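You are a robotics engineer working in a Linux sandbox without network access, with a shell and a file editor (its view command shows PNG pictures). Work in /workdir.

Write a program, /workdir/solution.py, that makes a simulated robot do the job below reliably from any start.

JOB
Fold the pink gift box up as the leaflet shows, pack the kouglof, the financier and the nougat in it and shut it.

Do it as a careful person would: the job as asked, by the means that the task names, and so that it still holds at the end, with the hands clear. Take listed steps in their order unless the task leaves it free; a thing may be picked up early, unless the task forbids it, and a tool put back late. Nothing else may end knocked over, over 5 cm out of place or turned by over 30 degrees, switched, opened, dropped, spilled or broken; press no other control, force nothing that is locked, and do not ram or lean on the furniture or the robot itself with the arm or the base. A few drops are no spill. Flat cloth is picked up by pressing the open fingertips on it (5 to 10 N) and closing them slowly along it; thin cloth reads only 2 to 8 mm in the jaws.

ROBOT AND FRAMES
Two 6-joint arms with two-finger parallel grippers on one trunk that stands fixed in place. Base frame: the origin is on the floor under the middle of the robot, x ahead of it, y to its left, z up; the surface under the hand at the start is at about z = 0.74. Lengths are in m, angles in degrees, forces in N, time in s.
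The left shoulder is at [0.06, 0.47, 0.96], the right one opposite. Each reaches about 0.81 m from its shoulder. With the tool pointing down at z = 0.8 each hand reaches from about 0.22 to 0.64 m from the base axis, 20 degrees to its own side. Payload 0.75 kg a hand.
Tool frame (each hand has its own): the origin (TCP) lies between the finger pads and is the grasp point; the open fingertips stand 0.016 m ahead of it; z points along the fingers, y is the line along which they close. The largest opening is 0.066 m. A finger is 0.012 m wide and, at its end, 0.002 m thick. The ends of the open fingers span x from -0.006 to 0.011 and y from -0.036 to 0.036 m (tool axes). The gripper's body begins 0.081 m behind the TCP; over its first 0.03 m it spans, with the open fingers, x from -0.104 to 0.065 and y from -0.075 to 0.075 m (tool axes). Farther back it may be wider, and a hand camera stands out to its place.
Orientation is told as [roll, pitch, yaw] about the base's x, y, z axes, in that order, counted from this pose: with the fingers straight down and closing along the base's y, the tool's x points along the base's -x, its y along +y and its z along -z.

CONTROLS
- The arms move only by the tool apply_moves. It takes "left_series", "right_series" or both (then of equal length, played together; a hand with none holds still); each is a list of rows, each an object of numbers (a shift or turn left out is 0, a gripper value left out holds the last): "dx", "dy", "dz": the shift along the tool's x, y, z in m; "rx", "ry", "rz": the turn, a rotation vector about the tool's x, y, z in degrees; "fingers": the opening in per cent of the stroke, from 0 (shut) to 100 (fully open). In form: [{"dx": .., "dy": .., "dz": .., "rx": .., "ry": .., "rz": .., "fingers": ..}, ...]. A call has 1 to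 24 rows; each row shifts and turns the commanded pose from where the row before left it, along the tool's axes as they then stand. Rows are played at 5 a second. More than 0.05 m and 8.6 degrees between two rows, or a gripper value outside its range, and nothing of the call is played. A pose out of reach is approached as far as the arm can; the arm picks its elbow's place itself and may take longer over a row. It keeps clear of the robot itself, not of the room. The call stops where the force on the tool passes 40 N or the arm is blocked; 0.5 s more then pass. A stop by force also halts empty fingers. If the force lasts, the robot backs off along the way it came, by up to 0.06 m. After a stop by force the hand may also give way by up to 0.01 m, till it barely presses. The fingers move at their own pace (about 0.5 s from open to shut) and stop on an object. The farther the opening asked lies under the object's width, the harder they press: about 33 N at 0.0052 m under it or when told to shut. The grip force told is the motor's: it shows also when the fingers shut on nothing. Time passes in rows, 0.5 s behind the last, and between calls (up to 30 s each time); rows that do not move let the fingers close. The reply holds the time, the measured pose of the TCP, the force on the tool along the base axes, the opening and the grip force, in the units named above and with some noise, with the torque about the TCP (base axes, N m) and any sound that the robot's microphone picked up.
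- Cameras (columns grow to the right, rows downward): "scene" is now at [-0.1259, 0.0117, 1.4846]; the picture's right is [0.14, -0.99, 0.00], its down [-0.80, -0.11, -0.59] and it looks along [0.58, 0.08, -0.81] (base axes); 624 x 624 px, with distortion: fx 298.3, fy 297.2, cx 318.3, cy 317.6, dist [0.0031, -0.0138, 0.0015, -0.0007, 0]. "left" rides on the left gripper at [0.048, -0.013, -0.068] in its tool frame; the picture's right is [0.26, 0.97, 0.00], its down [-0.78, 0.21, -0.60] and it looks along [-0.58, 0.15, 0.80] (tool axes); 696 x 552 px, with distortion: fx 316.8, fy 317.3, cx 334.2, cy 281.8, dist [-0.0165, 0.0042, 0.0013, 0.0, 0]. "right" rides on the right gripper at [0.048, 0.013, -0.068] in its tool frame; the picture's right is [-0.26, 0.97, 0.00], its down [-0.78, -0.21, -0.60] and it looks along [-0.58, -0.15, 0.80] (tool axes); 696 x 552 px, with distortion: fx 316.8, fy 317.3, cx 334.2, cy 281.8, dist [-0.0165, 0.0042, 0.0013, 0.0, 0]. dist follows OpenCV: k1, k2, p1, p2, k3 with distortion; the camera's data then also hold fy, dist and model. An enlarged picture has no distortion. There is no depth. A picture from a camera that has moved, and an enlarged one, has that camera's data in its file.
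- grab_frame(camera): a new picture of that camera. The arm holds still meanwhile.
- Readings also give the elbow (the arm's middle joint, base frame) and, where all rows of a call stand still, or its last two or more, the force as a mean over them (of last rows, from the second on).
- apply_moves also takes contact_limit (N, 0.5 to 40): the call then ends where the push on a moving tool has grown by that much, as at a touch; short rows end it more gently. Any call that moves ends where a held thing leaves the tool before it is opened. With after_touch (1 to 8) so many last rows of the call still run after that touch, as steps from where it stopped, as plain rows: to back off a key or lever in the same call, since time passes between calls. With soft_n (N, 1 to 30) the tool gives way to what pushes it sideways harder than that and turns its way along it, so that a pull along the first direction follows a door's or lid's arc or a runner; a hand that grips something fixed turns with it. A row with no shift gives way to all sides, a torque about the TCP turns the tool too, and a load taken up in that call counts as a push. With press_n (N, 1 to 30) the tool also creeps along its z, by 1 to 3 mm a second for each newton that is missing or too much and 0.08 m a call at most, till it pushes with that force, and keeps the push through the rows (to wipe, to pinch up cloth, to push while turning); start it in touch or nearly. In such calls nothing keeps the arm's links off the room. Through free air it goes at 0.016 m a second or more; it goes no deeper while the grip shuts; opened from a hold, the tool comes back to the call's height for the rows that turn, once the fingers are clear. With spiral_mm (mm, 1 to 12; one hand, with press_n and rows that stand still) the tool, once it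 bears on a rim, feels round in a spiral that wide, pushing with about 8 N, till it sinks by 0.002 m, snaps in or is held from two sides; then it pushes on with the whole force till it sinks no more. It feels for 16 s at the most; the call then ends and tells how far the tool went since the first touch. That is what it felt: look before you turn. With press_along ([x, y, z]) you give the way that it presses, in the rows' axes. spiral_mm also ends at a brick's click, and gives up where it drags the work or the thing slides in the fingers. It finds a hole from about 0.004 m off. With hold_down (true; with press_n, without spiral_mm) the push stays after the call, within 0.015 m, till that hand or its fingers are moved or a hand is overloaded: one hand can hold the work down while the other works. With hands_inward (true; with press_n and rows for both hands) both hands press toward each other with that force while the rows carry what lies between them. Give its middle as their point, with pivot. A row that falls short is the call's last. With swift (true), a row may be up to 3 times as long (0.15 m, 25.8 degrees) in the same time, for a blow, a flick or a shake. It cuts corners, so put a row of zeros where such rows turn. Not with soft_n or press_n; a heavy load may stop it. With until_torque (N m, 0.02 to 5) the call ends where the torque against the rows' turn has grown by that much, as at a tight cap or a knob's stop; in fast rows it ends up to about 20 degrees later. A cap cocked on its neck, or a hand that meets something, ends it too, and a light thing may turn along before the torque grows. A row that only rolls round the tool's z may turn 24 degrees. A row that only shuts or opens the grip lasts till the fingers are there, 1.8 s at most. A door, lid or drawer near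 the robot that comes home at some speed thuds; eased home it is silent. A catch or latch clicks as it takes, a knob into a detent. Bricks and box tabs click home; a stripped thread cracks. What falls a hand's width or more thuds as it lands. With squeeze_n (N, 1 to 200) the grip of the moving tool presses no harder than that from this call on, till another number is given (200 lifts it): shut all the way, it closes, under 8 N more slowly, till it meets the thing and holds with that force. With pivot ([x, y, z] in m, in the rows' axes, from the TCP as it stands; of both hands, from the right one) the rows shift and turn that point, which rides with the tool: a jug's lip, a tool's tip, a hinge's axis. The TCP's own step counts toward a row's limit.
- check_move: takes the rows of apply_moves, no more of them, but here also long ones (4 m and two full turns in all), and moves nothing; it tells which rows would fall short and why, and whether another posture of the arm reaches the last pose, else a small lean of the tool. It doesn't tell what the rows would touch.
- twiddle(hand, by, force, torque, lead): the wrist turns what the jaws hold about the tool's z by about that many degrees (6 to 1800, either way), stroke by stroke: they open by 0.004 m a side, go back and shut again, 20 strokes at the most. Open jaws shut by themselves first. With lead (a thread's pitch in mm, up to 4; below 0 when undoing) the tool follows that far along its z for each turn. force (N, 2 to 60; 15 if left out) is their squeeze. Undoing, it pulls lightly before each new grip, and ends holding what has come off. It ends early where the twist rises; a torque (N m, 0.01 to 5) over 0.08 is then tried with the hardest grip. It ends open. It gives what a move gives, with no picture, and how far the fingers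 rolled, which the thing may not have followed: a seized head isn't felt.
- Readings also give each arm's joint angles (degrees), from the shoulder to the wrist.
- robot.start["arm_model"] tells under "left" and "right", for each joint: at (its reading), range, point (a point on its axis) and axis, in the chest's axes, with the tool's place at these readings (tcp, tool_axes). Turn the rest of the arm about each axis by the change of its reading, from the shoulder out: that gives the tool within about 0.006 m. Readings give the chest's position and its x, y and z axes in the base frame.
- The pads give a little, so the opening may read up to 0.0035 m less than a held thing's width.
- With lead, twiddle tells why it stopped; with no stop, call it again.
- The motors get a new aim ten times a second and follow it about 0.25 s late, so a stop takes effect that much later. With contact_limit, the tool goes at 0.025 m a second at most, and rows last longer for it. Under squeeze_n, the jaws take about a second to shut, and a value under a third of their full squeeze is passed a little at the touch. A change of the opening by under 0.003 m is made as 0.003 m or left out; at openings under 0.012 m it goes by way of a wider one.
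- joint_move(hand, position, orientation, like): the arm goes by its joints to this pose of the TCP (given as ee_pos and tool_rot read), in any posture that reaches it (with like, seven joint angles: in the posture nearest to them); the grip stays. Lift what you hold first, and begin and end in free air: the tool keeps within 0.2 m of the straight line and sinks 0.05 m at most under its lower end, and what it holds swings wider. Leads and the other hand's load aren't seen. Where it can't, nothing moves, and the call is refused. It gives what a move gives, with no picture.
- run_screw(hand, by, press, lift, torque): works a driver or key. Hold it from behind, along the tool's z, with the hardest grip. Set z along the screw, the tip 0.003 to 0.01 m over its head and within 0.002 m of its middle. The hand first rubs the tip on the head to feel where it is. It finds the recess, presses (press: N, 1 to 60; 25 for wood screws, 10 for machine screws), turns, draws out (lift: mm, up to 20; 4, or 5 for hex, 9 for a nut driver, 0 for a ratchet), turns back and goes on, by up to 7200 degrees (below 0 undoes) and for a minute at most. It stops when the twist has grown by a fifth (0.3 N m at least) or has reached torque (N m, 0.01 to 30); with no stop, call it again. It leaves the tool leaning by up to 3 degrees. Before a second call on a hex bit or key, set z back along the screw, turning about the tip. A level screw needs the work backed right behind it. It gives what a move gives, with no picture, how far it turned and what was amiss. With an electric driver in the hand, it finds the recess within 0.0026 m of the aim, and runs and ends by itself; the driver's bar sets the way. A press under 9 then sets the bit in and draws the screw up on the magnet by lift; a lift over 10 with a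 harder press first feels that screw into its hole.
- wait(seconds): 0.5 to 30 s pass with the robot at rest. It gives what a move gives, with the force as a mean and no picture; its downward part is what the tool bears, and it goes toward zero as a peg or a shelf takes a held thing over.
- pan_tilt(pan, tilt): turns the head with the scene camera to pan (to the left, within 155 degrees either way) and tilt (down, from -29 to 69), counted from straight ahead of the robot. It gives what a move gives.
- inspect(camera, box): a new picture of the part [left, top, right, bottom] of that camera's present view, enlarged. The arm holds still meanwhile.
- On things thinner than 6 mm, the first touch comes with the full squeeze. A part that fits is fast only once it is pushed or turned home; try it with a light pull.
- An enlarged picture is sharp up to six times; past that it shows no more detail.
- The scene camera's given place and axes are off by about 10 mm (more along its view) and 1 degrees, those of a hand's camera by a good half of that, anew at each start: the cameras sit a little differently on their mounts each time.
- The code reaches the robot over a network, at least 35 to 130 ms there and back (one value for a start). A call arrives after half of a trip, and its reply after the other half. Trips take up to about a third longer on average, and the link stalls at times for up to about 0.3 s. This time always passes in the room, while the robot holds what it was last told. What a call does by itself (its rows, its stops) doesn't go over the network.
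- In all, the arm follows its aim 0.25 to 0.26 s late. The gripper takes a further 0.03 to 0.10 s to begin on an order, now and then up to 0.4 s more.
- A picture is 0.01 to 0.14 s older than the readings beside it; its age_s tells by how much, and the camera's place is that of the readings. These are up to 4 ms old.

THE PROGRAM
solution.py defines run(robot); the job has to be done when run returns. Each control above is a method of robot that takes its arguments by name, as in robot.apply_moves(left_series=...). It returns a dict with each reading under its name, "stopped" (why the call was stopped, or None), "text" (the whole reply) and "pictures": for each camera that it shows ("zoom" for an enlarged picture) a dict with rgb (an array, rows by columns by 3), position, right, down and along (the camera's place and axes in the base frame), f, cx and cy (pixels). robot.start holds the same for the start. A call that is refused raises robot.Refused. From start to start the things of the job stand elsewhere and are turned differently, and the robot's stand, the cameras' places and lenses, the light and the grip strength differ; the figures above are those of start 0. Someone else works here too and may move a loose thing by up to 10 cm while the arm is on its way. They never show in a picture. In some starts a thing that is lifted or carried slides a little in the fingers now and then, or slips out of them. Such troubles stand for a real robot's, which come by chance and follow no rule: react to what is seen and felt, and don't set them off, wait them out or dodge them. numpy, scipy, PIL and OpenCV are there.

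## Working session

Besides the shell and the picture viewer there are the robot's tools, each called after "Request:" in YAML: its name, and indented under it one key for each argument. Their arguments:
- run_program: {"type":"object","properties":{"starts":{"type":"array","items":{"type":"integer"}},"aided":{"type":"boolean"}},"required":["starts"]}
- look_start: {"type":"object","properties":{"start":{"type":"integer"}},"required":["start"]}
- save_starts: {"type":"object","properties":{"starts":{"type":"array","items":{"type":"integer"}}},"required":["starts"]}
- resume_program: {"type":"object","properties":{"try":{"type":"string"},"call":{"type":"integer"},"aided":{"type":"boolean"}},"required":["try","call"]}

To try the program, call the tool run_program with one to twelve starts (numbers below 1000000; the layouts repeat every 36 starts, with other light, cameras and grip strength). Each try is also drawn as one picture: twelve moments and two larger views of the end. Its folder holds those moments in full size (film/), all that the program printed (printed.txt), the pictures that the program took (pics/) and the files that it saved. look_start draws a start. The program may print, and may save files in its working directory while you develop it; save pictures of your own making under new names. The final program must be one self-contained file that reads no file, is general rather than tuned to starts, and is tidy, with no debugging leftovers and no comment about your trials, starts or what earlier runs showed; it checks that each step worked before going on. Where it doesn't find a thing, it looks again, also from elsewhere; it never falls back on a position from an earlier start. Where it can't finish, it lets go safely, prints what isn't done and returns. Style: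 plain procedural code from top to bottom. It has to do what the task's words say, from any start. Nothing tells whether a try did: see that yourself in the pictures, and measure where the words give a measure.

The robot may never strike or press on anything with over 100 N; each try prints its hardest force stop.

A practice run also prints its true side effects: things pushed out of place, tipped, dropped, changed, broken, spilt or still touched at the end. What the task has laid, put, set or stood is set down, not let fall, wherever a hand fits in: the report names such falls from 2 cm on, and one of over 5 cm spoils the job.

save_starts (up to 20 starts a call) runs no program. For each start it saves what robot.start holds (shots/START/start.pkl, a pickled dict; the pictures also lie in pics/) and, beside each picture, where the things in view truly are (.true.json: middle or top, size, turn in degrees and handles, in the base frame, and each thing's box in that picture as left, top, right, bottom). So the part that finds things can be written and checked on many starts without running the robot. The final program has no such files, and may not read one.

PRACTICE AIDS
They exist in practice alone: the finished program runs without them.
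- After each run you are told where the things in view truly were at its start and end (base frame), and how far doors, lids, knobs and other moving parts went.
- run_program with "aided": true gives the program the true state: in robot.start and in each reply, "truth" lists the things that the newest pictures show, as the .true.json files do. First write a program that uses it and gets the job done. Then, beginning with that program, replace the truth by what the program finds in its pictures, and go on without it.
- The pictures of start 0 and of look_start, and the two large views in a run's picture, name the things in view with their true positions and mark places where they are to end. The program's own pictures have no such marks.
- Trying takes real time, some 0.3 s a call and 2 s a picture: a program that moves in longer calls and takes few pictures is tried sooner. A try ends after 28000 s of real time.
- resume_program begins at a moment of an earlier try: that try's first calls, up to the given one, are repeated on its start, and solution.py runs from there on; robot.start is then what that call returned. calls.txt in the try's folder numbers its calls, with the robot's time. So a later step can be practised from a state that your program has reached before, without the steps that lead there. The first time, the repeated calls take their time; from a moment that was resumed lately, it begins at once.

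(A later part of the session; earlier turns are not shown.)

```bash
cd /workdir/src; cat a_base.py; cat cz_room.py
```

```text
"""Fold the pink gift box, pack the three cakes in it and shut it.

Lengths are in mm, angles in degrees, forces in N.  A pose is a pair: the point
midway between the fingertips, and the tool's axes as the columns of a matrix.
The box frame has u to the right along the box, v toward the lid and z up.
"""
import itertools
import math
import re
from types import SimpleNamespace

import cv2
import numpy as np
from scipy.optimize import least_squares
from scipy.spatial.transform import Rotation

X, Y, Z = np.eye(3)
HANDS = {"left": 1, "right": -1}
TABLE = 740.0
CARD = 3.0

state = SimpleNamespace(carrying=False)


class Trouble(Exception):
    """A step did not go as planned."""


# ---------------------------------------------------------------- geometry

def vec(*values):
    return np.array(values, float)


def unit(v):
    return np.asarray(v, float) / np.linalg.norm(v)


def sin(angle):
    return math.sin(math.radians(angle))


def cos(angle):
    return math.cos(math.radians(angle))


def wrap(angle, period=360):
    return (angle + period / 2) % period - period / 2


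def turn(axis, angle):
    """Rotation about a unit axis."""
    return cv2.Rodrigues(np.asarray(axis, float) * math.radians(angle))[0]


def rotation_vector(matrix):
    return Rotation.from_matrix(matrix).as_rotvec(degrees=True)


def tool_axes(shaft, closing):
    """Tool axes for a hand that stands along `shaft` from its tips and closes along `closing`."""
    z = -unit(shaft)
    y = unit(closing - z * (closing @ z))
    return np.column_stack([np.cross(y, z), y, z])


def direction(azimuth, tilt):
    """Unit vector that leans by `tilt` from the vertical toward `azimuth`."""
    return vec(sin(tilt) * cos(azimuth), sin(tilt) * sin(azimuth), cos(tilt))


# ---------------------------------------------------------------- arm model

UPPER_ARM, ELBOW_SET, FOREARM = math.hypot(300, 60), math.degrees(math.atan2(60, 300)), 300.0
WRIST_TO_TIPS = vec(3.5, 0, 215.7)
TCP_TO_TIPS = vec(3.5, 0, 16)
FLANGE = np.array([[0, 0, 1.0], [0, 1, 0], [-1, 0, 0]])
TOOL_DOWN = np.diag([-1.0, 1, -1])
JOINT_LOW = vec(-170, -100, 8, -165, 4, -172)
JOINT_HIGH = vec(170, 68, 172, 165, 123, 172)
STIFFNESS = vec(1500, 5300, 3500, 1000, 1200, 500)  # N mm per degree
FRICTION = vec(0.2, 0.5, 0.4, 0.15, 0.1, 0.3)       # degrees by which a moving joint trails
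OPEN = 66.0


def shoulder(hand):
    return vec(60, 470 * HANDS[hand], 960)


def chain(hand, q):
    """Pose of the tool, and a point on and the direction of each joint's axis."""
    side, base = HANDS[hand], shoulder(hand)
    waist = turn(Z, -side * q[0])
    elbow = base + waist @ turn(Y, q[1] + ELBOW_SET) @ Z * UPPER_ARM
    forearm = waist @ turn(Y, q[1] + q[2] - 90)
    wrist = elbow + forearm[:, 0] * FOREARM
    rolled = forearm @ turn(X, -side * q[3])
    bent = rolled @ turn(Y, q[4])
    axes = bent @ turn(X, -side * q[5]) @ FLANGE
    pivots = np.array([base, base, elbow, wrist, wrist, wrist])
    lines = np.array([-side * Z, waist[:, 1], waist[:, 1], -side * forearm[:, 0], rolled[:, 1], -side * bent[:, 0]])
    return (wrist + axes @ WRIST_TO_TIPS, axes), pivots, lines


def forward(hand, q):
    return chain(hand, q)[0]


def inverse(hand, pose):
    """Joint angles for a pose; NaN where the arm is too short."""
    side = HANDS[hand]
    wrist = pose[0] - pose[1] @ WRIST_TO_TIPS - shoulder(hand)
    cosine = (wrist @ wrist - UPPER_ARM ** 2 - FOREARM ** 2) / (2 * UPPER_ARM * FOREARM)
    if cosine > 1:
        return np.full(6, np.nan)
    azimuth, bend = math.degrees(math.atan2(wrist[1], wrist[0])), math.degrees(math.acos(cosine))
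    lean = math.degrees(math.atan2(math.hypot(*wrist[:2]), wrist[2])
                        - math.atan2(FOREARM * sin(bend), UPPER_ARM + FOREARM * cosine))
    m = (turn(Z, azimuth) @ turn(Y, lean + bend - 90)).T @ pose[1] @ FLANGE.T
    roll, pitch, spin = np.degrees([math.atan2(m[1, 0], -m[2, 0]), math.acos(np.clip(m[0, 0], -1, 1)),
                                    math.atan2(m[0, 1], m[0, 2])])
    return vec(-side * azimuth, lean - ELBOW_SET, bend + ELBOW_SET, -side * roll, pitch, -side * spin)


def reachable(hand, pose, margin=0.0):
    q = inverse(hand, pose) - state.arms[hand].offset
    return bool(np.all((q > JOINT_LOW + margin) & (q < JOINT_HIGH - margin)))


# ---------------------------------------------------------------- motion

def call(name, **arguments):
    reply = getattr(state.robot, name)(**arguments)
    if "left_ee_pos" in reply:
        state.reading = reply
    return reply


def read_pose(hand):
    axes = Rotation.from_euler("xyz", state.reading[hand + "_tool_rot"], degrees=True).as_matrix() @ TOOL_DOWN
    return 1000 * np.array(state.reading[hand + "_ee_pos"]) + axes @ TCP_TO_TIPS, axes


def read_joints(hand):
    return inverse(hand, read_pose(hand))


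def actual(hand):
    """Where the tool really is: the readings corrected by the calibration."""
    return forward(hand, read_joints(hand) + state.arms[hand].offset)


def force(hand):
    return np.array(state.reading[hand + "_ft_force"])


def gap(hand):
    return 1000 * state.reading[hand + "_finger_gap"]


def new_arm(hand):
    """offset: true minus read joint angles; sag: read minus commanded; way: each joint's last direction."""
    return SimpleNamespace(offset=np.zeros(6), sag=np.zeros(6), way=np.zeros(6), command=read_pose(hand),
                           aim=read_pose(hand), joints=read_joints(hand), push=np.zeros(3), opening=OPEN)


def key(point, axes, opening=None, push=(0, 0, 0)):
    """A waypoint: a pose, the opening there, and the force that the tips are to exert there."""
    return SimpleNamespace(pose=(np.asarray(point, float), axes), opening=opening, push=np.asarray(push, float))


def between(a, b, share):
    twist = rotation_vector(a[1].T @ b[1])
    return a[0] + (b[0] - a[0]) * share, a[1] @ turn(twist, share)


def distance(a, b, step, angle):
    """The number of rows that it takes from pose a to pose b."""
    return max(np.linalg.norm(b[0] - a[0]) / step, np.linalg.norm(rotation_vector(a[1].T @ b[1])) / angle)


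def interpolate(hand, keys, step, angle):
    arm = state.arms[hand]
    last, rows = key(*arm.aim, arm.opening, arm.push), []
    for k in keys:
        opening = last.opening if k.opening is None else k.opening
        count = max(1, math.ceil(max(distance(last.pose, k.pose, step, angle), abs(opening - last.opening) / 25,
                                     np.linalg.norm(k.push - last.push) / 5) - 1e-6))
        for share in np.arange(1, count + 1) / count:
            rows.append(key(*between(last.pose, k.pose, share), last.opening + (opening - last.opening) * share,
                            last.push + (k.push - last.push) * share))
        last = rows[-1]
    return rows


def compensate(hand, row):
    """The pose to command so that the soft, sticky joints come to this row and exert its force."""
    arm = state.arms[hand]
    if not reachable(hand, row.pose):
        raise Trouble("the %s arm does not reach %s" % (hand, np.round(row.pose[0])))
    q = inverse(hand, row.pose)
    _, pivots, lines = chain(hand, q)
    give = np.cross(lines, row.pose[0] - pivots) @ row.push / STIFFNESS
    change = q - arm.joints + give - getattr(arm, "give", 0)
    arm.way = np.clip(arm.way + change / 0.06, -1, 1)
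    arm.joints, arm.give, arm.aim, arm.push, arm.opening = q, give, row.pose, row.push, row.opening
    return forward(hand, q - arm.offset - arm.sag + arm.way * FRICTION + give)


def series(hand, commands):
    arm, rows = state.arms[hand], []
    for (point, axes), opening in commands:
        start, frame = arm.command
        shift = frame.T @ (point - start - (axes - frame) @ TCP_TO_TIPS) / 1000
        values = [*shift, *rotation_vector(frame.T @ axes), np.clip(100 * opening / OPEN, 0, 100)]
        rows.append(dict(zip(("dx", "dy", "dz", "rx", "ry", "rz", "fingers"), map(float, values))))
        arm.command = point, axes
    return rows


def in_short_steps(commands):
    """The commands, each a pose and an opening for each hand, with more between those that lie too far apart."""
    last, result = {hand: state.arms[hand].command for hand in commands[0]}, []
    for command in commands:
        parts = max(1, math.ceil(max(distance(last[hand], pose, 46, 8.2) for hand, (pose, _) in command.items())))
        result += [{hand: (between(last[hand], pose, part / parts), opening) for hand, (pose, opening) in command.items()}
                   for part in range(1, parts + 1)]
        last = {hand: pose for hand, (pose, _) in command.items()}
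    return result


def resume_from_here(hand):
    arm = state.arms[hand]
    arm.command, arm.aim, arm.push, arm.give = read_pose(hand), actual(hand), np.zeros(3), 0
    arm.joints, arm.way = inverse(hand, arm.aim), np.zeros(6)


def play(paths, **options):
    """Play rows, given for one hand or both, in calls of at most 24."""
    for hand, rows in paths.items():
        for row in rows:
            if not reachable(hand, row.pose):
                raise Trouble("the %s arm does not reach %s" % (hand, np.round(row.pose[0])))
    queue = [{hand: (compensate(hand, row), row.opening) for hand, rows in paths.items() for row in rows[i:i + 1] or rows[-1:]}
             for i in range(max(map(len, paths.values())))]
    while queue:
        queue = in_short_steps(queue)
        idle = {hand: (arm.command, arm.opening) for hand, arm in state.arms.items()}
        rows = {hand + "_series": series(hand, [command[hand] for command in queue[:24]]) for hand in queue[0]}
        stopped = call("apply_moves", **rows, **options)["stopped"]
        if not stopped:
            queue = queue[24:]
            continue
        row = re.search(r"row (\d+).*held thing left", stopped)
        if state.carrying or not row:
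            for hand in HANDS:
                resume_from_here(hand)
            raise Trouble("a move was stopped: " + stopped)
        # Card that slides off a finger is no mishap: both hands take up their commands again.
        for hand, arm in state.arms.items():
            arm.command = read_pose(hand)
        queue = [{**idle, **command} for command in queue[int(row.group(1)) - 1:]]


def move(hand, *keys, step=30.0, angle=7.0, **options):
    """Go through waypoints on straight lines, by at most `step` and `angle` a row."""
    play({hand: interpolate(hand, keys, step, angle)}, **options)


def joint_rows(hand, first, last):
    """Rows that go from one waypoint to another by the joints, which is safe from the wrist's limits."""
    start, end = inverse(hand, first.pose), inverse(hand, last.pose)
    probes = [forward(hand, start + (end - start) * share) for share in np.linspace(0, 1, 9)]
    count = math.ceil(8 * max(distance(a, b, 36, 7.2) for a, b in zip(probes, probes[1:])) - 1e-3)
    opening = state.arms[hand].opening if last.opening is None else last.opening
    return [key(*forward(hand, start + (end - start) * i / count), opening) for i in range(1, count + 1)]


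def here(hand):
    arm = state.arms[hand]
    return key(*arm.aim, arm.opening)


def swing(hand, goal):
    if not reachable(hand, goal.pose):
        raise Trouble("the %s arm does not reach %s" % (hand, np.round(goal.pose[0])))
    return joint_rows(hand, here(hand), goal) or [goal]


def settle(hand, tolerance=1.2):
    """In free air: learn how the joints sag here, and make up for it."""
    arm = state.arms[hand]
    for _ in range(3):
        if np.linalg.norm(actual(hand)[0] - arm.aim[0]) < tolerance:
            return
        reached = read_joints(hand) + arm.offset
        arm.sag = arm.sag + reached - arm.joints
        arm.joints = reached
        play({hand: [key(*arm.aim, arm.opening)] * 2})


# ---------------------------------------------------------------- room for the hands

HAND_BLOCKS = np.array([((-34, -75, -116), (27, 75, -97)), ((-108, -21, -151), (-34, 21, -112)),
                        ((28, -23, -100), (66, 23, -60)), ((-35, -35, -250), (35, 35, -116)),
                        ((-25, -30, -97), (22, 30, -60))], float)
HAND_POINTS = np.concatenate([list(itertools.product(*[np.linspace(a, b, 2 + int((b - a) / 22)) for a, b in zip(*block)]))
                              for block in HAND_BLOCKS] + [[(0, 0, -depth) for depth in range(20, 60, 10)]])
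PLATFORM = vec(170, 833)  # the front and the top of the robot's stand


def panel_points(number, panel, spacing=9):
    outline = panel.outline[:, :2].astype(np.float32)
    grid = itertools.product(*[np.arange(low + 4, high, spacing) for low, high in zip(outline.min(0), outline.max(0))])
    inside = [(u, v, CARD / 2) for u, v in grid if cv2.pointPolygonTest(outline, (float(u), float(v)), False) > 0]
    return np.array(inside + list(BORDER_POINT[BORDER_PANEL == number]))


PANEL_POINTS = {name: panel_points(number, panel) for number, (name, panel) in enumerate(PANELS.items())}


def box_points(folds=None, ignore=()):
    placed = placements({**state.box, **(folds or {})})
    return np.concatenate([PANEL_POINTS[name] @ axes.T + shift for name, (axes, shift) in placed.items()
                           if name not in ignore])


def hand_points(pose):
    return pose[0] + HAND_POINTS @ pose[1].T


def distance_to_hand(waypoint, points, tips=0):
    """How near the points come to the hand, leaving out the fingers' last `tips` mm."""
    local = (points - waypoint.pose[0]) @ waypoint.pose[1]
    depth, opening = -local[:, 2], OPEN if waypoint.opening is None else waypoint.opening
    taper = np.clip(depth, 0, 71)
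    fingers = np.column_stack([np.abs(local[:, 0] + taper / 20) - TIP_HALF_WIDTH - 0.31 * taper,
                               np.abs(np.abs(local[:, 1]) - opening / 2 - 1 - taper / 5) - 1 - taper / 5,
                               np.maximum(tips - depth, depth - 97)])
    outside = np.concatenate([np.maximum(HAND_BLOCKS[:4, :1] - local, local - HAND_BLOCKS[:4, 1:]), [fingers]])
    return np.min(np.linalg.norm(np.maximum(outside, 0), axis=2) + np.minimum(outside.max(2), 0))


def margins(hand, waypoint, cloud, tips):
    """What is left to the joints' limits and to all that the hand might hit; 15 is ample."""
    q = np.nan_to_num(inverse(hand, waypoint.pose) - state.arms[hand].offset, nan=-200)
    body = hand_points(waypoint.pose)
    other = hand_points(state.arms["left" if hand == "right" else "right"].aim)
    return np.r_[np.minimum(q - JOINT_LOW, JOINT_HIGH - q) * (1, 2, 1, 1, 1, 1),
                 np.maximum(body[:, 0] - PLATFORM[0], body[:, 2] - PLATFORM[1]).min() - 8,
                 body[:, 2].min() - TABLE - 5,
                 distance_to_hand(waypoint, np.concatenate([other, state.obstacles])) - 12,
                 distance_to_hand(waypoint, cloud, tips) * 1.2]


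def strain(hand, waypoints, cloud, tips=22):
    """Zero for waypoints with ample room; it grows as they come near a limit or a thing."""
    least = np.min([margins(hand, waypoint, cloud, tips) for waypoint in waypoints], axis=0)
    return np.sum(np.maximum(15 - least, 0) ** 2) + 1000 * np.any(least[:6] < (0, 0, 0, 40, 6, 0))


def easiest(hand, plan, *choices, ignore=(), folds=None):
    """The choices for which plan(*choices) gives the waypoints with the most room; earlier ones are preferred."""
    cloud = box_points(folds, ignore)
    options = list(itertools.product(*choices))
    strains = [strain(hand, plan(*option), cloud) + 8 * rank / len(options) for rank, option in enumerate(options)]
    best = options[int(np.argmin(strains))]
    note(hand, best, np.min([margins(hand, k, cloud, 22) for k in plan(*best)], axis=0))
    return best


def travel(hand, goal):
    """Go to a waypoint through free air, over whatever is in the way."""
    start, cloud, routes = here(hand), box_points(), []
    for rise, toward in ((0, 0), (0, 40), (40, 0), (50, 50), (100, 0), (100, 100), (150, 60), (170, 170), (230, 0)):
        top = max(start.pose[0][2], goal.pose[0][2]) + rise
        ends = [key(k.pose[0] + Z * (top - k.pose[0][2]) * (rise > 0) + vec(-0.3, 0.4 * HANDS[hand], 0) * toward
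                    * (k.pose[0][0] > 300), k.pose[1], goal.opening) for k in (start, goal)]
        if all(reachable(hand, k.pose) for k in (*ends, goal)):
            rows = [row for a, b in zip([start] + ends, ends + [goal]) for row in joint_rows(hand, a, b)]
            routes.append((strain(hand, rows, cloud, 0) + 2 * len(rows), len(routes), rows))
    if not routes:
        raise Trouble("the %s arm does not reach %s" % (hand, np.round(goal.pose[0])))
    rows = min(routes)[2]
    note(hand, ("travel", min(routes)[1]), np.min([margins(hand, k, cloud, 0) for k in rows], axis=0))
    play({hand: rows})
```

```bash
cd /workdir/src; cat d_ops.py e_fold.py
```

```text
# ---------------------------------------------------------------- touching the box

TIP_HALF_WIDTH = 6.25


def stance(azimuth, tilt, camera):
    """Tool axes in the box frame: the shaft leans by `tilt` toward `azimuth`, and the camera is toward the azimuth `camera`."""
    shaft = along(*direction(azimuth, tilt))
    return tool_axes(shaft, np.cross(-shaft, along(*direction(camera, 90))))


def backed(goal, length=0, height=0):
    """The waypoint drawn back along the tool and lifted."""
    return key(goal.pose[0] - goal.pose[1][:, 2] * length + Z * height, goal.pose[1], goal.opening)


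def arrive(hand, goal, length=0, height=90):
    travel(hand, backed(goal, length, height))
    move(hand, goal, step=20)
    settle(hand)


def press(hand, point, axes, newtons, length=30, height=50):
    """Set the shut fingertips on a point and lean on it."""
    arrive(hand, key(point + Z * (8 + TIP_HALF_WIDTH * abs(axes[2, 0])), axes, 0), length, height)
    state.arms[hand].idle = force(hand)[2]
    lean(hand, newtons, 8)


def lean(hand, newtons, drop=0):
    """Make the fingertips press down with this force."""
    arm = state.arms[hand]
    for _ in range(6):
        move(hand, key(arm.aim[0] - Z * drop, arm.aim[1], None, Z * (2 - newtons)), step=4)
        missing = newtons - (force(hand)[2] - arm.idle)
        if -0.3 * newtons < missing < 0.2 * newtons:
            return
        drop = 3 if missing > 0.8 * newtons else missing / 9
    if missing > 0.5 * newtons:
        raise Trouble("the %s hand finds no hold" % hand)


def insist(hand, limit=12):
    """Push harder until the hand, held back by the card, has come to its waypoint."""
    arm = state.arms[hand]
    (point, axes), push, extra = arm.aim, arm.push, 0
    for _ in range(3):
        short = (point - actual(hand)[0]) @ unit(push)
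        if short < 1 or extra == limit:
            return
        extra = min(limit, extra + 1.2 * short)
        move(hand, key(point + extra * unit(push), axes, None, push), step=4)


def let_go(hand, length=30, height=60):
    move(hand, backed(here(hand), 0, 16), step=8)
    move(hand, backed(here(hand), length, height))


def drag(hands, *goal):
    """Slide the box to a new place (x, y, yaw) under the fingertips that press on it."""
    arms = {hand: state.arms[hand] for hand in hands}
    for _ in range(4):
        change = vec(*goal) - [state.box[k] for k in ("x", "y", "yaw")]
        change[2] *= len(arms) > 1
        if np.linalg.norm(change[:2]) < 7 and abs(change[2]) < 2.5:
            return
        paths = {}
        for hand, arm in arms.items():
            grip = (actual(hand)[0] - at(0, 0, 0)) * (1, 1, 0)
            count = math.ceil((np.linalg.norm(change[:2]) + 3 * abs(change[2])) / 10)
            centre, load = at(0, 0, arm.aim[0][2] - TABLE), arm.push * Z
            track = [(centre + share * change * (1, 1, 0) + turn(Z, share * change[2]) @ grip,
                      turn(Z, share * change[2]) @ arm.aim[1]) for share in np.linspace(0, 1, count + 1)]
            paths[hand] = [key(*b, 0, load - 0.48 * load[2] * unit(b[0] - a[0])) for a, b in zip(track, track[1:])]
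            paths[hand] += [paths[hand][-1], key(*track[-1], 0, load)]
        play(paths)
        for name, step in zip(("x", "y", "yaw"), change):
            state.box[name] += step
        look()
    raise Trouble("the box does not slide to its place")


def crease_frame(name, offset, camera, side=0, spin=0):
    """A function that gives waypoints in a plane across the crease between the floor and a wall.

    It takes a point (outward, up) from the crease, the elevation of the hand's shaft
    over the outward direction, and which tip is there: -1 inner, 1 outer, 0 both.
    The shaft leans out of that plane by `side`, toward the side where the camera is.
    """
    panel = PANELS[name]
    outward, aside = along(*panel.outward), along(*direction(camera, 90))
    origin = at(*(panel.hinge[:2] + np.abs(panel.outward[1::-1]) * offset), CARD / 2)
    sign = np.sign(tool_axes(Z, outward)[:, 0] @ aside)

    def waypoint(place, elevation, opening, tip=0, push=(0, 0), width=None):
        shaft = outward * cos(elevation) + Z * sin(elevation)
        across = outward * sin(elevation) - Z * cos(elevation)
        point = (origin + outward * place[0] + Z * place[1] - across * tip * (width or opening) / 2
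                 + shaft * TIP_HALF_WIDTH * abs(sin(side)))
        return key(point, tool_axes(shaft * cos(side) + aside * sin(side), sign * across) @ turn(Z, spin), opening,
                   outward * push[0] + Z * push[1])

    return waypoint


def polar(radius, angle):
    return radius * vec(cos(angle), sin(angle))


# ---------------------------------------------------------------- folding

def rest(seconds):
    call("wait", seconds=seconds)


def level(hand, w, reach):
    """Press both open fingertips down, the outer one on the table; return the elevation and depth at which both bear."""
    def outer_share():
        axis = np.cross(w((1, 0), 90, 0).pose[0] - w((0, 0), 90, 0).pose[0], Z)
        return 1000 * np.array(state.reading[hand + "_moment"]) @ axis / (OPEN / 2)

    arrive(hand, w((reach, 8), 86, OPEN, 1))
    idle, depth = outer_share(), -2
    move(hand, *[w((reach, 0.5), 86, OPEN, 1, (0, -n)) for n in (0, 3, 6, 9, 12, 14, 16, 18)], step=3)
    for elevation in np.arange(86, 91, 0.5):
        move(hand, w((reach, -1.5 - depth), elevation, OPEN, 1, (0, -20)), step=3)
        if outer_share() - idle < -0.4 * force(hand)[2] < -6:
            break
        depth += np.clip((23 - force(hand)[2]) / 4, 0, 2) - (force(hand)[2] > 32)
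    return elevation, depth


def scoop(hand, w, hinge, width, top, squeeze=18):
    """Pinch a flat panel between its edge and the card behind its crease, and tip it up."""
    heel = hinge + width + 5 - OPEN
    span = hinge + width - heel
    elevation, depth = level(hand, w, heel + OPEN)
    move(hand, *[w((heel, 1.5 - depth), elevation, span - 12, -1, (0, -21), span)] * 4, step=2, squeeze_n=squeeze)
    trace=[]; e0=elevation
    for elevation in np.arange(94, 91 + top, 4):
        move(hand, w((heel, 2 - depth), elevation, span - 14, -1, (0, -21), span - 2), angle=3)
        trace.append('%d:%.0f/%.0f,%.0f'%(elevation,gap(hand),state.reading.get(hand+'_finger_force',0),force(hand)[2]))
        if gap(hand) < span - 12 and not DRY:
            break
        depth += np.clip((24 - force(hand)[2]) / 8, -1, 1)
    else:
        rest(4)
    DRY or print('    scoop e0 %.1f d %.1f'%(e0,depth),*trace[:1],*trace[-2:])
    held = gap(hand)
    move(hand, w((heel, 2), elevation, held, -1), w((heel, 9), elevation, OPEN, -1, width=held), squeeze_n=200)
    move(hand, w((heel, 30), elevation, OPEN, -1), w((heel, 50), 90, OPEN, -1))


def chain_point(*links):
    """The end of a chain of panels, each given by its length and its angle to the one before."""
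    return sum(polar(length, angle) for (length, _), angle in zip(links, np.cumsum([a for _, a in links])))


def springback(angle):
    return math.copysign(min(abs(angle), max(14, 4 + 0.4 * abs(angle))), angle)


def tip_up(hand, w, name, hinge, width, top=40):
    """Scoop a flat panel until its edge stays off the table.  `w` makes the crease's frame."""
    for _ in range(5):
        scoop(hand, w(), hinge, width, top)
        state.box[name] = 20
        look()
        if state.box[name] > 12:
            return
    raise Trouble("the %s panel does not come off the table" % name)


def steps(start, end, size):
    return np.linspace(start, end, math.ceil(abs(end - start) / size) + 1)[1:]


def hold_floor(hand, u, v, newtons, azimuths, tilts, cameras, folds=None):
    """Press the box on the table at a point of its floor."""
    point = at(u, v, CARD + 3)
    axes = stance(*easiest(hand, lambda *how: [key(point, stance(*how), 0)], azimuths, tilts, cameras, folds=folds))
    press(hand, at(u, v, CARD), axes, newtons, 70, 10)


def overfold_back():
    """Push the back wall over from behind, just under the lid."""
    w = crease_frame("back", 0, 180)

    def behind(radius, angle, elevation, newtons):
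        return w(polar(radius, angle) + polar(3.5, angle - 90), elevation, 45, -1, polar(newtons, angle + 90))

    move("left", w(polar(232, 44), 64, 45, -1), behind(190, 44, 63, 0), behind(175, 65, 58, 1), behind(150, 85, 58, 2),
         behind(100, 92, 58, 3), step=20)
    move("left", behind(47, 95, 58, 5), step=10)
    move("left", *[behind(46, a, 58 + (a - 95) * 0.1, 5 + (a - 95) * 0.14) for a in steps(95, 147, 4)], step=5)
    insist("left")
    rest(11)
    st("left", w, ['back', 'lid', 'right back ear'])
    move("left", behind(50, 120, 60, 3), behind(50, 95, 58, 0), behind(55, 75, 55, 0), step=10)
    move("left", backed(here("left"), 130))
    state.box.update(back=85, lid=-10)


def fold_front():
    """Hook the front wall's edge with the outer finger and fold the wall over."""
    start = state.box["front"]

    def plan(offset, side):
        w = crease_frame("front", offset, 0, side)

        def hooked(angle):
            depth = np.interp(angle, (20, 50), (start, 15))
            tip = polar(57.3, angle) - polar(depth, 78) if angle < 78 else polar(57.3 - depth, angle)
            return w(tip + polar(1.5, angle - 90), np.interp(angle, (90, 145), (78, 66)),
                     np.interp(angle, (50, 90), (OPEN, 40)), 1,
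                     polar(np.interp(angle, (20, 45, 90, 147), (3, 4, 6, 9)), max(angle, 55) + 90))

        return [w((66, 5), 78, OPEN, 1), w((64, 0), 78, OPEN, 1, (0, -1)), w((52, 0), 78, OPEN, 1, (-2, 0)),
                *[hooked(angle) for angle in steps(start, 147, 4)]]

    keys = plan(*easiest("left", lambda *how: plan(*how)[::4], (55, 45, 35), (-8, 0, -16, 8, -24), ignore=["front"]))
    arrive("left", keys[0], 0, 70)
    move("left", *keys[1:3], step=3)
    w = crease_frame("front", 0, 0)
    for part in (keys[3:10], keys[10:22], keys[22:]):
        move("left", *part, step=5); st("left", w, ['front', 'back'])
    insist("left")
    rest(11)
    st("left", w, ['front', 'right front ear'])
    move("left", *[key(*k.pose, k.opening) for k in keys[-2:-18:-3]])
    move("left", backed(here("left"), 40))
    state.box["front"] = 87


def fold_ear(hand, wall):
    """Poke an ear round into the box with the shut fingertips."""
    name, out, front = hand + " " + wall + " ear", -HANDS[hand], 1 if wall == "front" else -1
    start = state.box[name]

    def behind(angle, how, clear=0, newtons=0):
        axes, shift = placements({**state.box, name: angle})[name]
        azimuth, swerve, tilt, camera = how
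        azimuth = front * (swerve * angle / 140 - azimuth)
        return key(shift + axes @ vec(out * 141, -front * 72, -4 - clear),
                   stance(azimuth if out > 0 else 180 - azimuth, tilt, camera), 0, axes[:, 2] * newtons)

    how = easiest(hand, lambda *how: [behind(start, how, 17)] + [behind(angle, how) for angle in (50, 100, 140)],
                  (10, -5, 25), (25, 0, 50), (30, 38, 46, 20), range(0, 360, 45), ignore=[name])
    arrive(hand, behind(start, how, 17), 60, 0)
    move(hand, *[behind(a, how, 0, np.interp(a, (0, 140), (1, 3))) for a in steps(start, 140, 8)], step=6)
    rest(9)
    peek(name, keep=False); tell(hand)
    move(hand, *[behind(a, how) for a in steps(140, 85, 12)], behind(80, how, 8))
    move(hand, backed(here(hand), 60))
    state.box[name] = 85


def side_frame(hand, plan, spins=(0,)):
    """The frame across a side wall's crease in which the hand has most room for plan(frame)."""
    def frame(camera, lean, spin):
        return crease_frame(hand + " outer", -4 - lean / 3, camera, -lean * np.sign(camera), spin)

    strip = [hand + part for part in (" outer", " top", " inner", " front ear", " back ear")]
    return frame(*easiest(hand, lambda *how: plan(frame(*how)), (90, -90), (8, 0, 16, 24, -8), spins, ignore=strip))


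def raise_side(hand):
    """Hook the side strip's end with the outer finger and bend the strip up."""
    edge = chain_point((65, 0), (55.8, state.box[hand + " inner"]))[0]

    def plan(w):
        return [w((edge + 9, 4), 66, OPEN, 1), w((edge + 7, 0), 66, OPEN, 1), w((edge - 9, 0), 66, OPEN, 1, (-2, 0))] + [
            w(polar(radius, angle), 66 - angle / 6, np.interp(angle, (35, 80), (OPEN, 45)), 1, polar(3, max(angle, 50) + 90))
            for radius, angle in ((104, 8), (95, 20), (85, 35), (76, 50), (72, 65), (72, 80), (72, 91))]

    w = side_frame(hand, plan)
    keys = plan(w)
    arrive(hand, keys[0], 0, 60)
    move(hand, *keys[1:], step=6)
    rest(5)
    move(hand, w(polar(72, 70), 53, 45, 1), w(polar(80, 42), 55, 45, 1), step=10)
    move(hand, backed(here(hand), 70))
    state.box.update({hand + " outer": 38, hand + " top": 1, hand + " inner": 38})


def square_walls(hand):
    """Press on both ears' edges and draw them together, which pulls the front and back walls upright."""
    def plan(azimuth, tilt, camera):
        axes = stance(azimuth, tilt, camera)
        return [key(at(-HANDS[hand] * 106.5, 0, z), axes, opening, -Z * newtons) for z, opening, newtons in
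                ((68, 64, 0), (56, 64, 0), (54, 64, 10), (52, 54, 12), (49, 44, 12), (45, 32, 12), (42, 24, 12))]

    keys = plan(*easiest(hand, plan, (0, 180), (0, 8, 16), (0, 180), ignore=[hand + " front ear", hand + " back ear"]))
    arrive(hand, keys[0], 0, 50)
    move(hand, *[k for k in keys[1:] for _ in range(2)], step=3)
    rest(3)
    move(hand, backed(here(hand), 0, 25), backed(here(hand), 0, 75), step=15)
    state.box.update(front=89, back=87)


def crease_top(hand):
    """Stand a side wall up, and fold its narrow top down with the ends of the shut fingers."""
    def plan(w):
        def pressed(top, elevation, newtons, heading):
            return w(vec(0, 58.1) + polar(6.9, 90 + top) + polar(1.6, elevation), elevation, 0, 0, polar(newtons, heading))

        return [w((76, 30), 46, 0),
                *[w(polar(70.5, a) - polar(6.25, 136), 46, 0, 0, polar(2.5, a + 90)) for a in (34, 55, 75, 92)],
                *[pressed(*how) for how in ((0, 46, 10, 220), (15, 46, 22, 222), (35, 55, 25, 232), (60, 72, 25, 250),
                                            (88, 88, 26, 262))]]

    w = side_frame(hand, plan, (90, -90, 60, -60))
    keys = plan(w)
    arrive(hand, keys[0], 50, 0)
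    move(hand, *keys[1:5], step=6); SP(hand,w,'up')
    for k in keys[5:]:
        move(hand, k, k, step=3, angle=3); SP(hand,w,'top')
    rest(6); SP(hand,w,'held')
    move(hand, w((-5, 62), 88, 0), w((10, 100), 80, 0), step=10)
    state.box.update({hand + " outer": 55, hand + " top": 50, hand + " inner": 38})


def roll_over(hand):
    """Roll a side wall's inner half over the ears and squeeze it until its tab is over the slot."""
    def plan(w):
        def rolled(angle, reach, elevation):
            tip = vec(-6, 59) + polar(reach, angle) + polar(1.5, angle - 90)
            return w(tip, elevation, (1 - tip[0]) / sin(elevation), -1, polar(3, angle + 90) - (4, 0))

        return [w((62, 30), 42, OPEN, 1), *[w(polar(48, a), 42, OPEN, 1, polar(2.5, a + 90)) for a in (48, 68)],
                w((1, 46), 46, 60, 1, (-4, 0)),
                *[rolled(*how) for how in ((180, 28, 55), (200, 28, 60), (220, 30, 68), (235, 34, 79), (245, 42, 88))],
                w((1.5, 9), 90, 28, 1, (-2, 0))]

    w = side_frame(hand, plan)
    keys = plan(w)
    arrive(hand, keys[0], 50, 0)
    move(hand, *keys[1:], step=5, angle=4); SP(hand,w,'deep')
    move(hand, *[w((1.5, 9), 90, opening, 1, (0, 1)) for opening in (20, 14, 10) for _ in range(3)],
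         *[w((-3.5, 9), 90, 0)] * 4, squeeze_n=20); SP(hand,w,'shut')
    held = gap(hand)
    move(hand, w((-3.5, 9), 90, 14), w((-3.5, 9), 90, 26), w((-3.5, 80), 90, 26), squeeze_n=200)
    state.box.update({hand + " outer": 90, hand + " top": 75, hand + " inner": 105})


def click_home(hand):
    """Press on a side wall's top; tell whether its tab clicked."""
    def plan(w):
        return [w((-6, 72), 86, 0), w((-6, 62), 86, 0), *[w((-6, 58), 86, 0, 0, (0, -n)) for n in (8, 16, 22, 22)]]

    w = side_frame(hand, plan, (90, -90, 60, -60))
    keys = plan(w)
    arrive(hand, keys[0], 30, 0)
    move(hand, *keys[1:], step=3); SP(hand,w,'pressed')
    move(hand, keys[1], w((0, 100), 80, 0), step=12)
    state.box.update({hand + " top": 88, hand + " inner": 92})


LID_PARTS = ("lid", "flap", "left wing", "right wing")


def wing_frame(hand, slant, sign):
    """A function that gives waypoints at a wing's crease, for a hand that slants from that crease by `slant`.

    It takes the front fingertip's place (outward, forward), the angle by which the jaws are turned
    forward about the crease, and the opening.
    """
    out = -HANDS[hand]
    axes, shift = placements(state.box)["lid"]
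    origin, outward, upward, ahead = shift + axes @ vec(out * 97.3, 168, CARD / 2), out * axes[:, 0], axes[:, 1], axes[:, 2]

    def waypoint(place, angle, opening, push=(0, 0)):
        along_jaws, across = outward * cos(angle) + ahead * sin(angle), ahead * cos(angle) - outward * sin(angle)
        return key(origin + outward * place[0] + ahead * place[1] - across * opening / 2,
                   tool_axes(along_jaws * sin(slant) + upward * cos(slant), sign * across), opening,
                   outward * push[0] + ahead * push[1])

    return waypoint


def bend_wing(hand):
    """Take a wing of the lid loosely between the fingers and turn it forward."""
    start = state.box[hand + " wing"]

    def plan(*how):
        w = wing_frame(hand, *how)

        def straddled(angle, opening):
            return w(polar(16, angle) + polar(opening / 2, angle + 90), angle, opening)

        return [straddled(start, 44), *[straddled(angle, 8) for angle in (start, *steps(start, 108, 12))], straddled(75, 8), straddled(62, 30)]

    keys = plan(*easiest(hand, plan, (45, 35, 60), (1, -1), ignore=[hand + " wing"]))
    arrive(hand, keys[0], 60, 0)
    move(hand, *keys[1:6], step=8); peek('half', keep=False)
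    move(hand, *keys[6:-2], step=8); peek('full', keep=False)
    rest(2)
    move(hand, *keys[-2:], backed(keys[-1], 60))
    state.box[hand + " wing"] = 55


def pinch_wing(hand):
    """Roll a bent wing over onto the lid and pinch it there, so that it stays folded."""
    def plan(*how):
        w = wing_frame(hand, *how)

        def rolled(angle, reach):
            tip = polar(reach, angle) + polar(1.5, angle - 90) + (4, 0)
            return w(tip, 0, tip[1] + 2.5, polar(3, angle + 90) * (1, 0))

        return [w((58, 26), 0, 28.5), rolled(55, 33), *[rolled(angle, 35) for angle in steps(55, 160, 15)], w((-32, 1), 0, 2)]

    keys = plan(*easiest(hand, plan, (60, 50, 70, 40), (1, -1), ignore=[hand + " wing", "lid"]))
    arrive(hand, keys[0], 40, 0)
    move(hand, *keys[1:5], step=6); peek('half', keep=False)
    move(hand, *keys[5:], step=6, squeeze_n=12); peek('full', keep=False)
    rest(8); peek('held', keep=False); tell(hand)
    move(hand, *[key(*k.pose, k.opening) for k in keys[-2:1:-1]], backed(keys[2], 60), squeeze_n=200)
    state.box[hand + " wing"] = 98


def bend_flap(hand):
    """Take the lid's flap loosely between the fingers and turn it forward."""
    lid, start = state.box["back"] + state.box["lid"], state.box["flap"]

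    def plan(offset, camera, side):
        w = crease_frame("back", offset, camera, side)

        def straddled(leaning, angle, opening):
            return w(vec(0, 57.8) + chain_point((99.7, leaning), (16, angle)), leaning + angle, opening)

        return [straddled(lid, start, 44), straddled(lid, start, 8),
                *[straddled(np.interp(angle, (start, 75), (lid, 42)), angle, 8) for angle in steps(start, 108, 12)],
                straddled(55, 72, 8), straddled(62, 58, 30)]

    keys = plan(*easiest(hand, plan, (-HANDS[hand] * 55,), (0, 180), (0, 15, -15, 30, -30), ignore=LID_PARTS))
    arrive(hand, keys[0], 60, 0)
    move(hand, *keys[1:6], step=8); peek('half', keep=False)
    move(hand, *keys[6:-2], step=8); peek('full', keep=False)
    rest(2)
    move(hand, *keys[-2:], backed(keys[-1], 60))
    state.box.update(lid=-28, flap=55)
```

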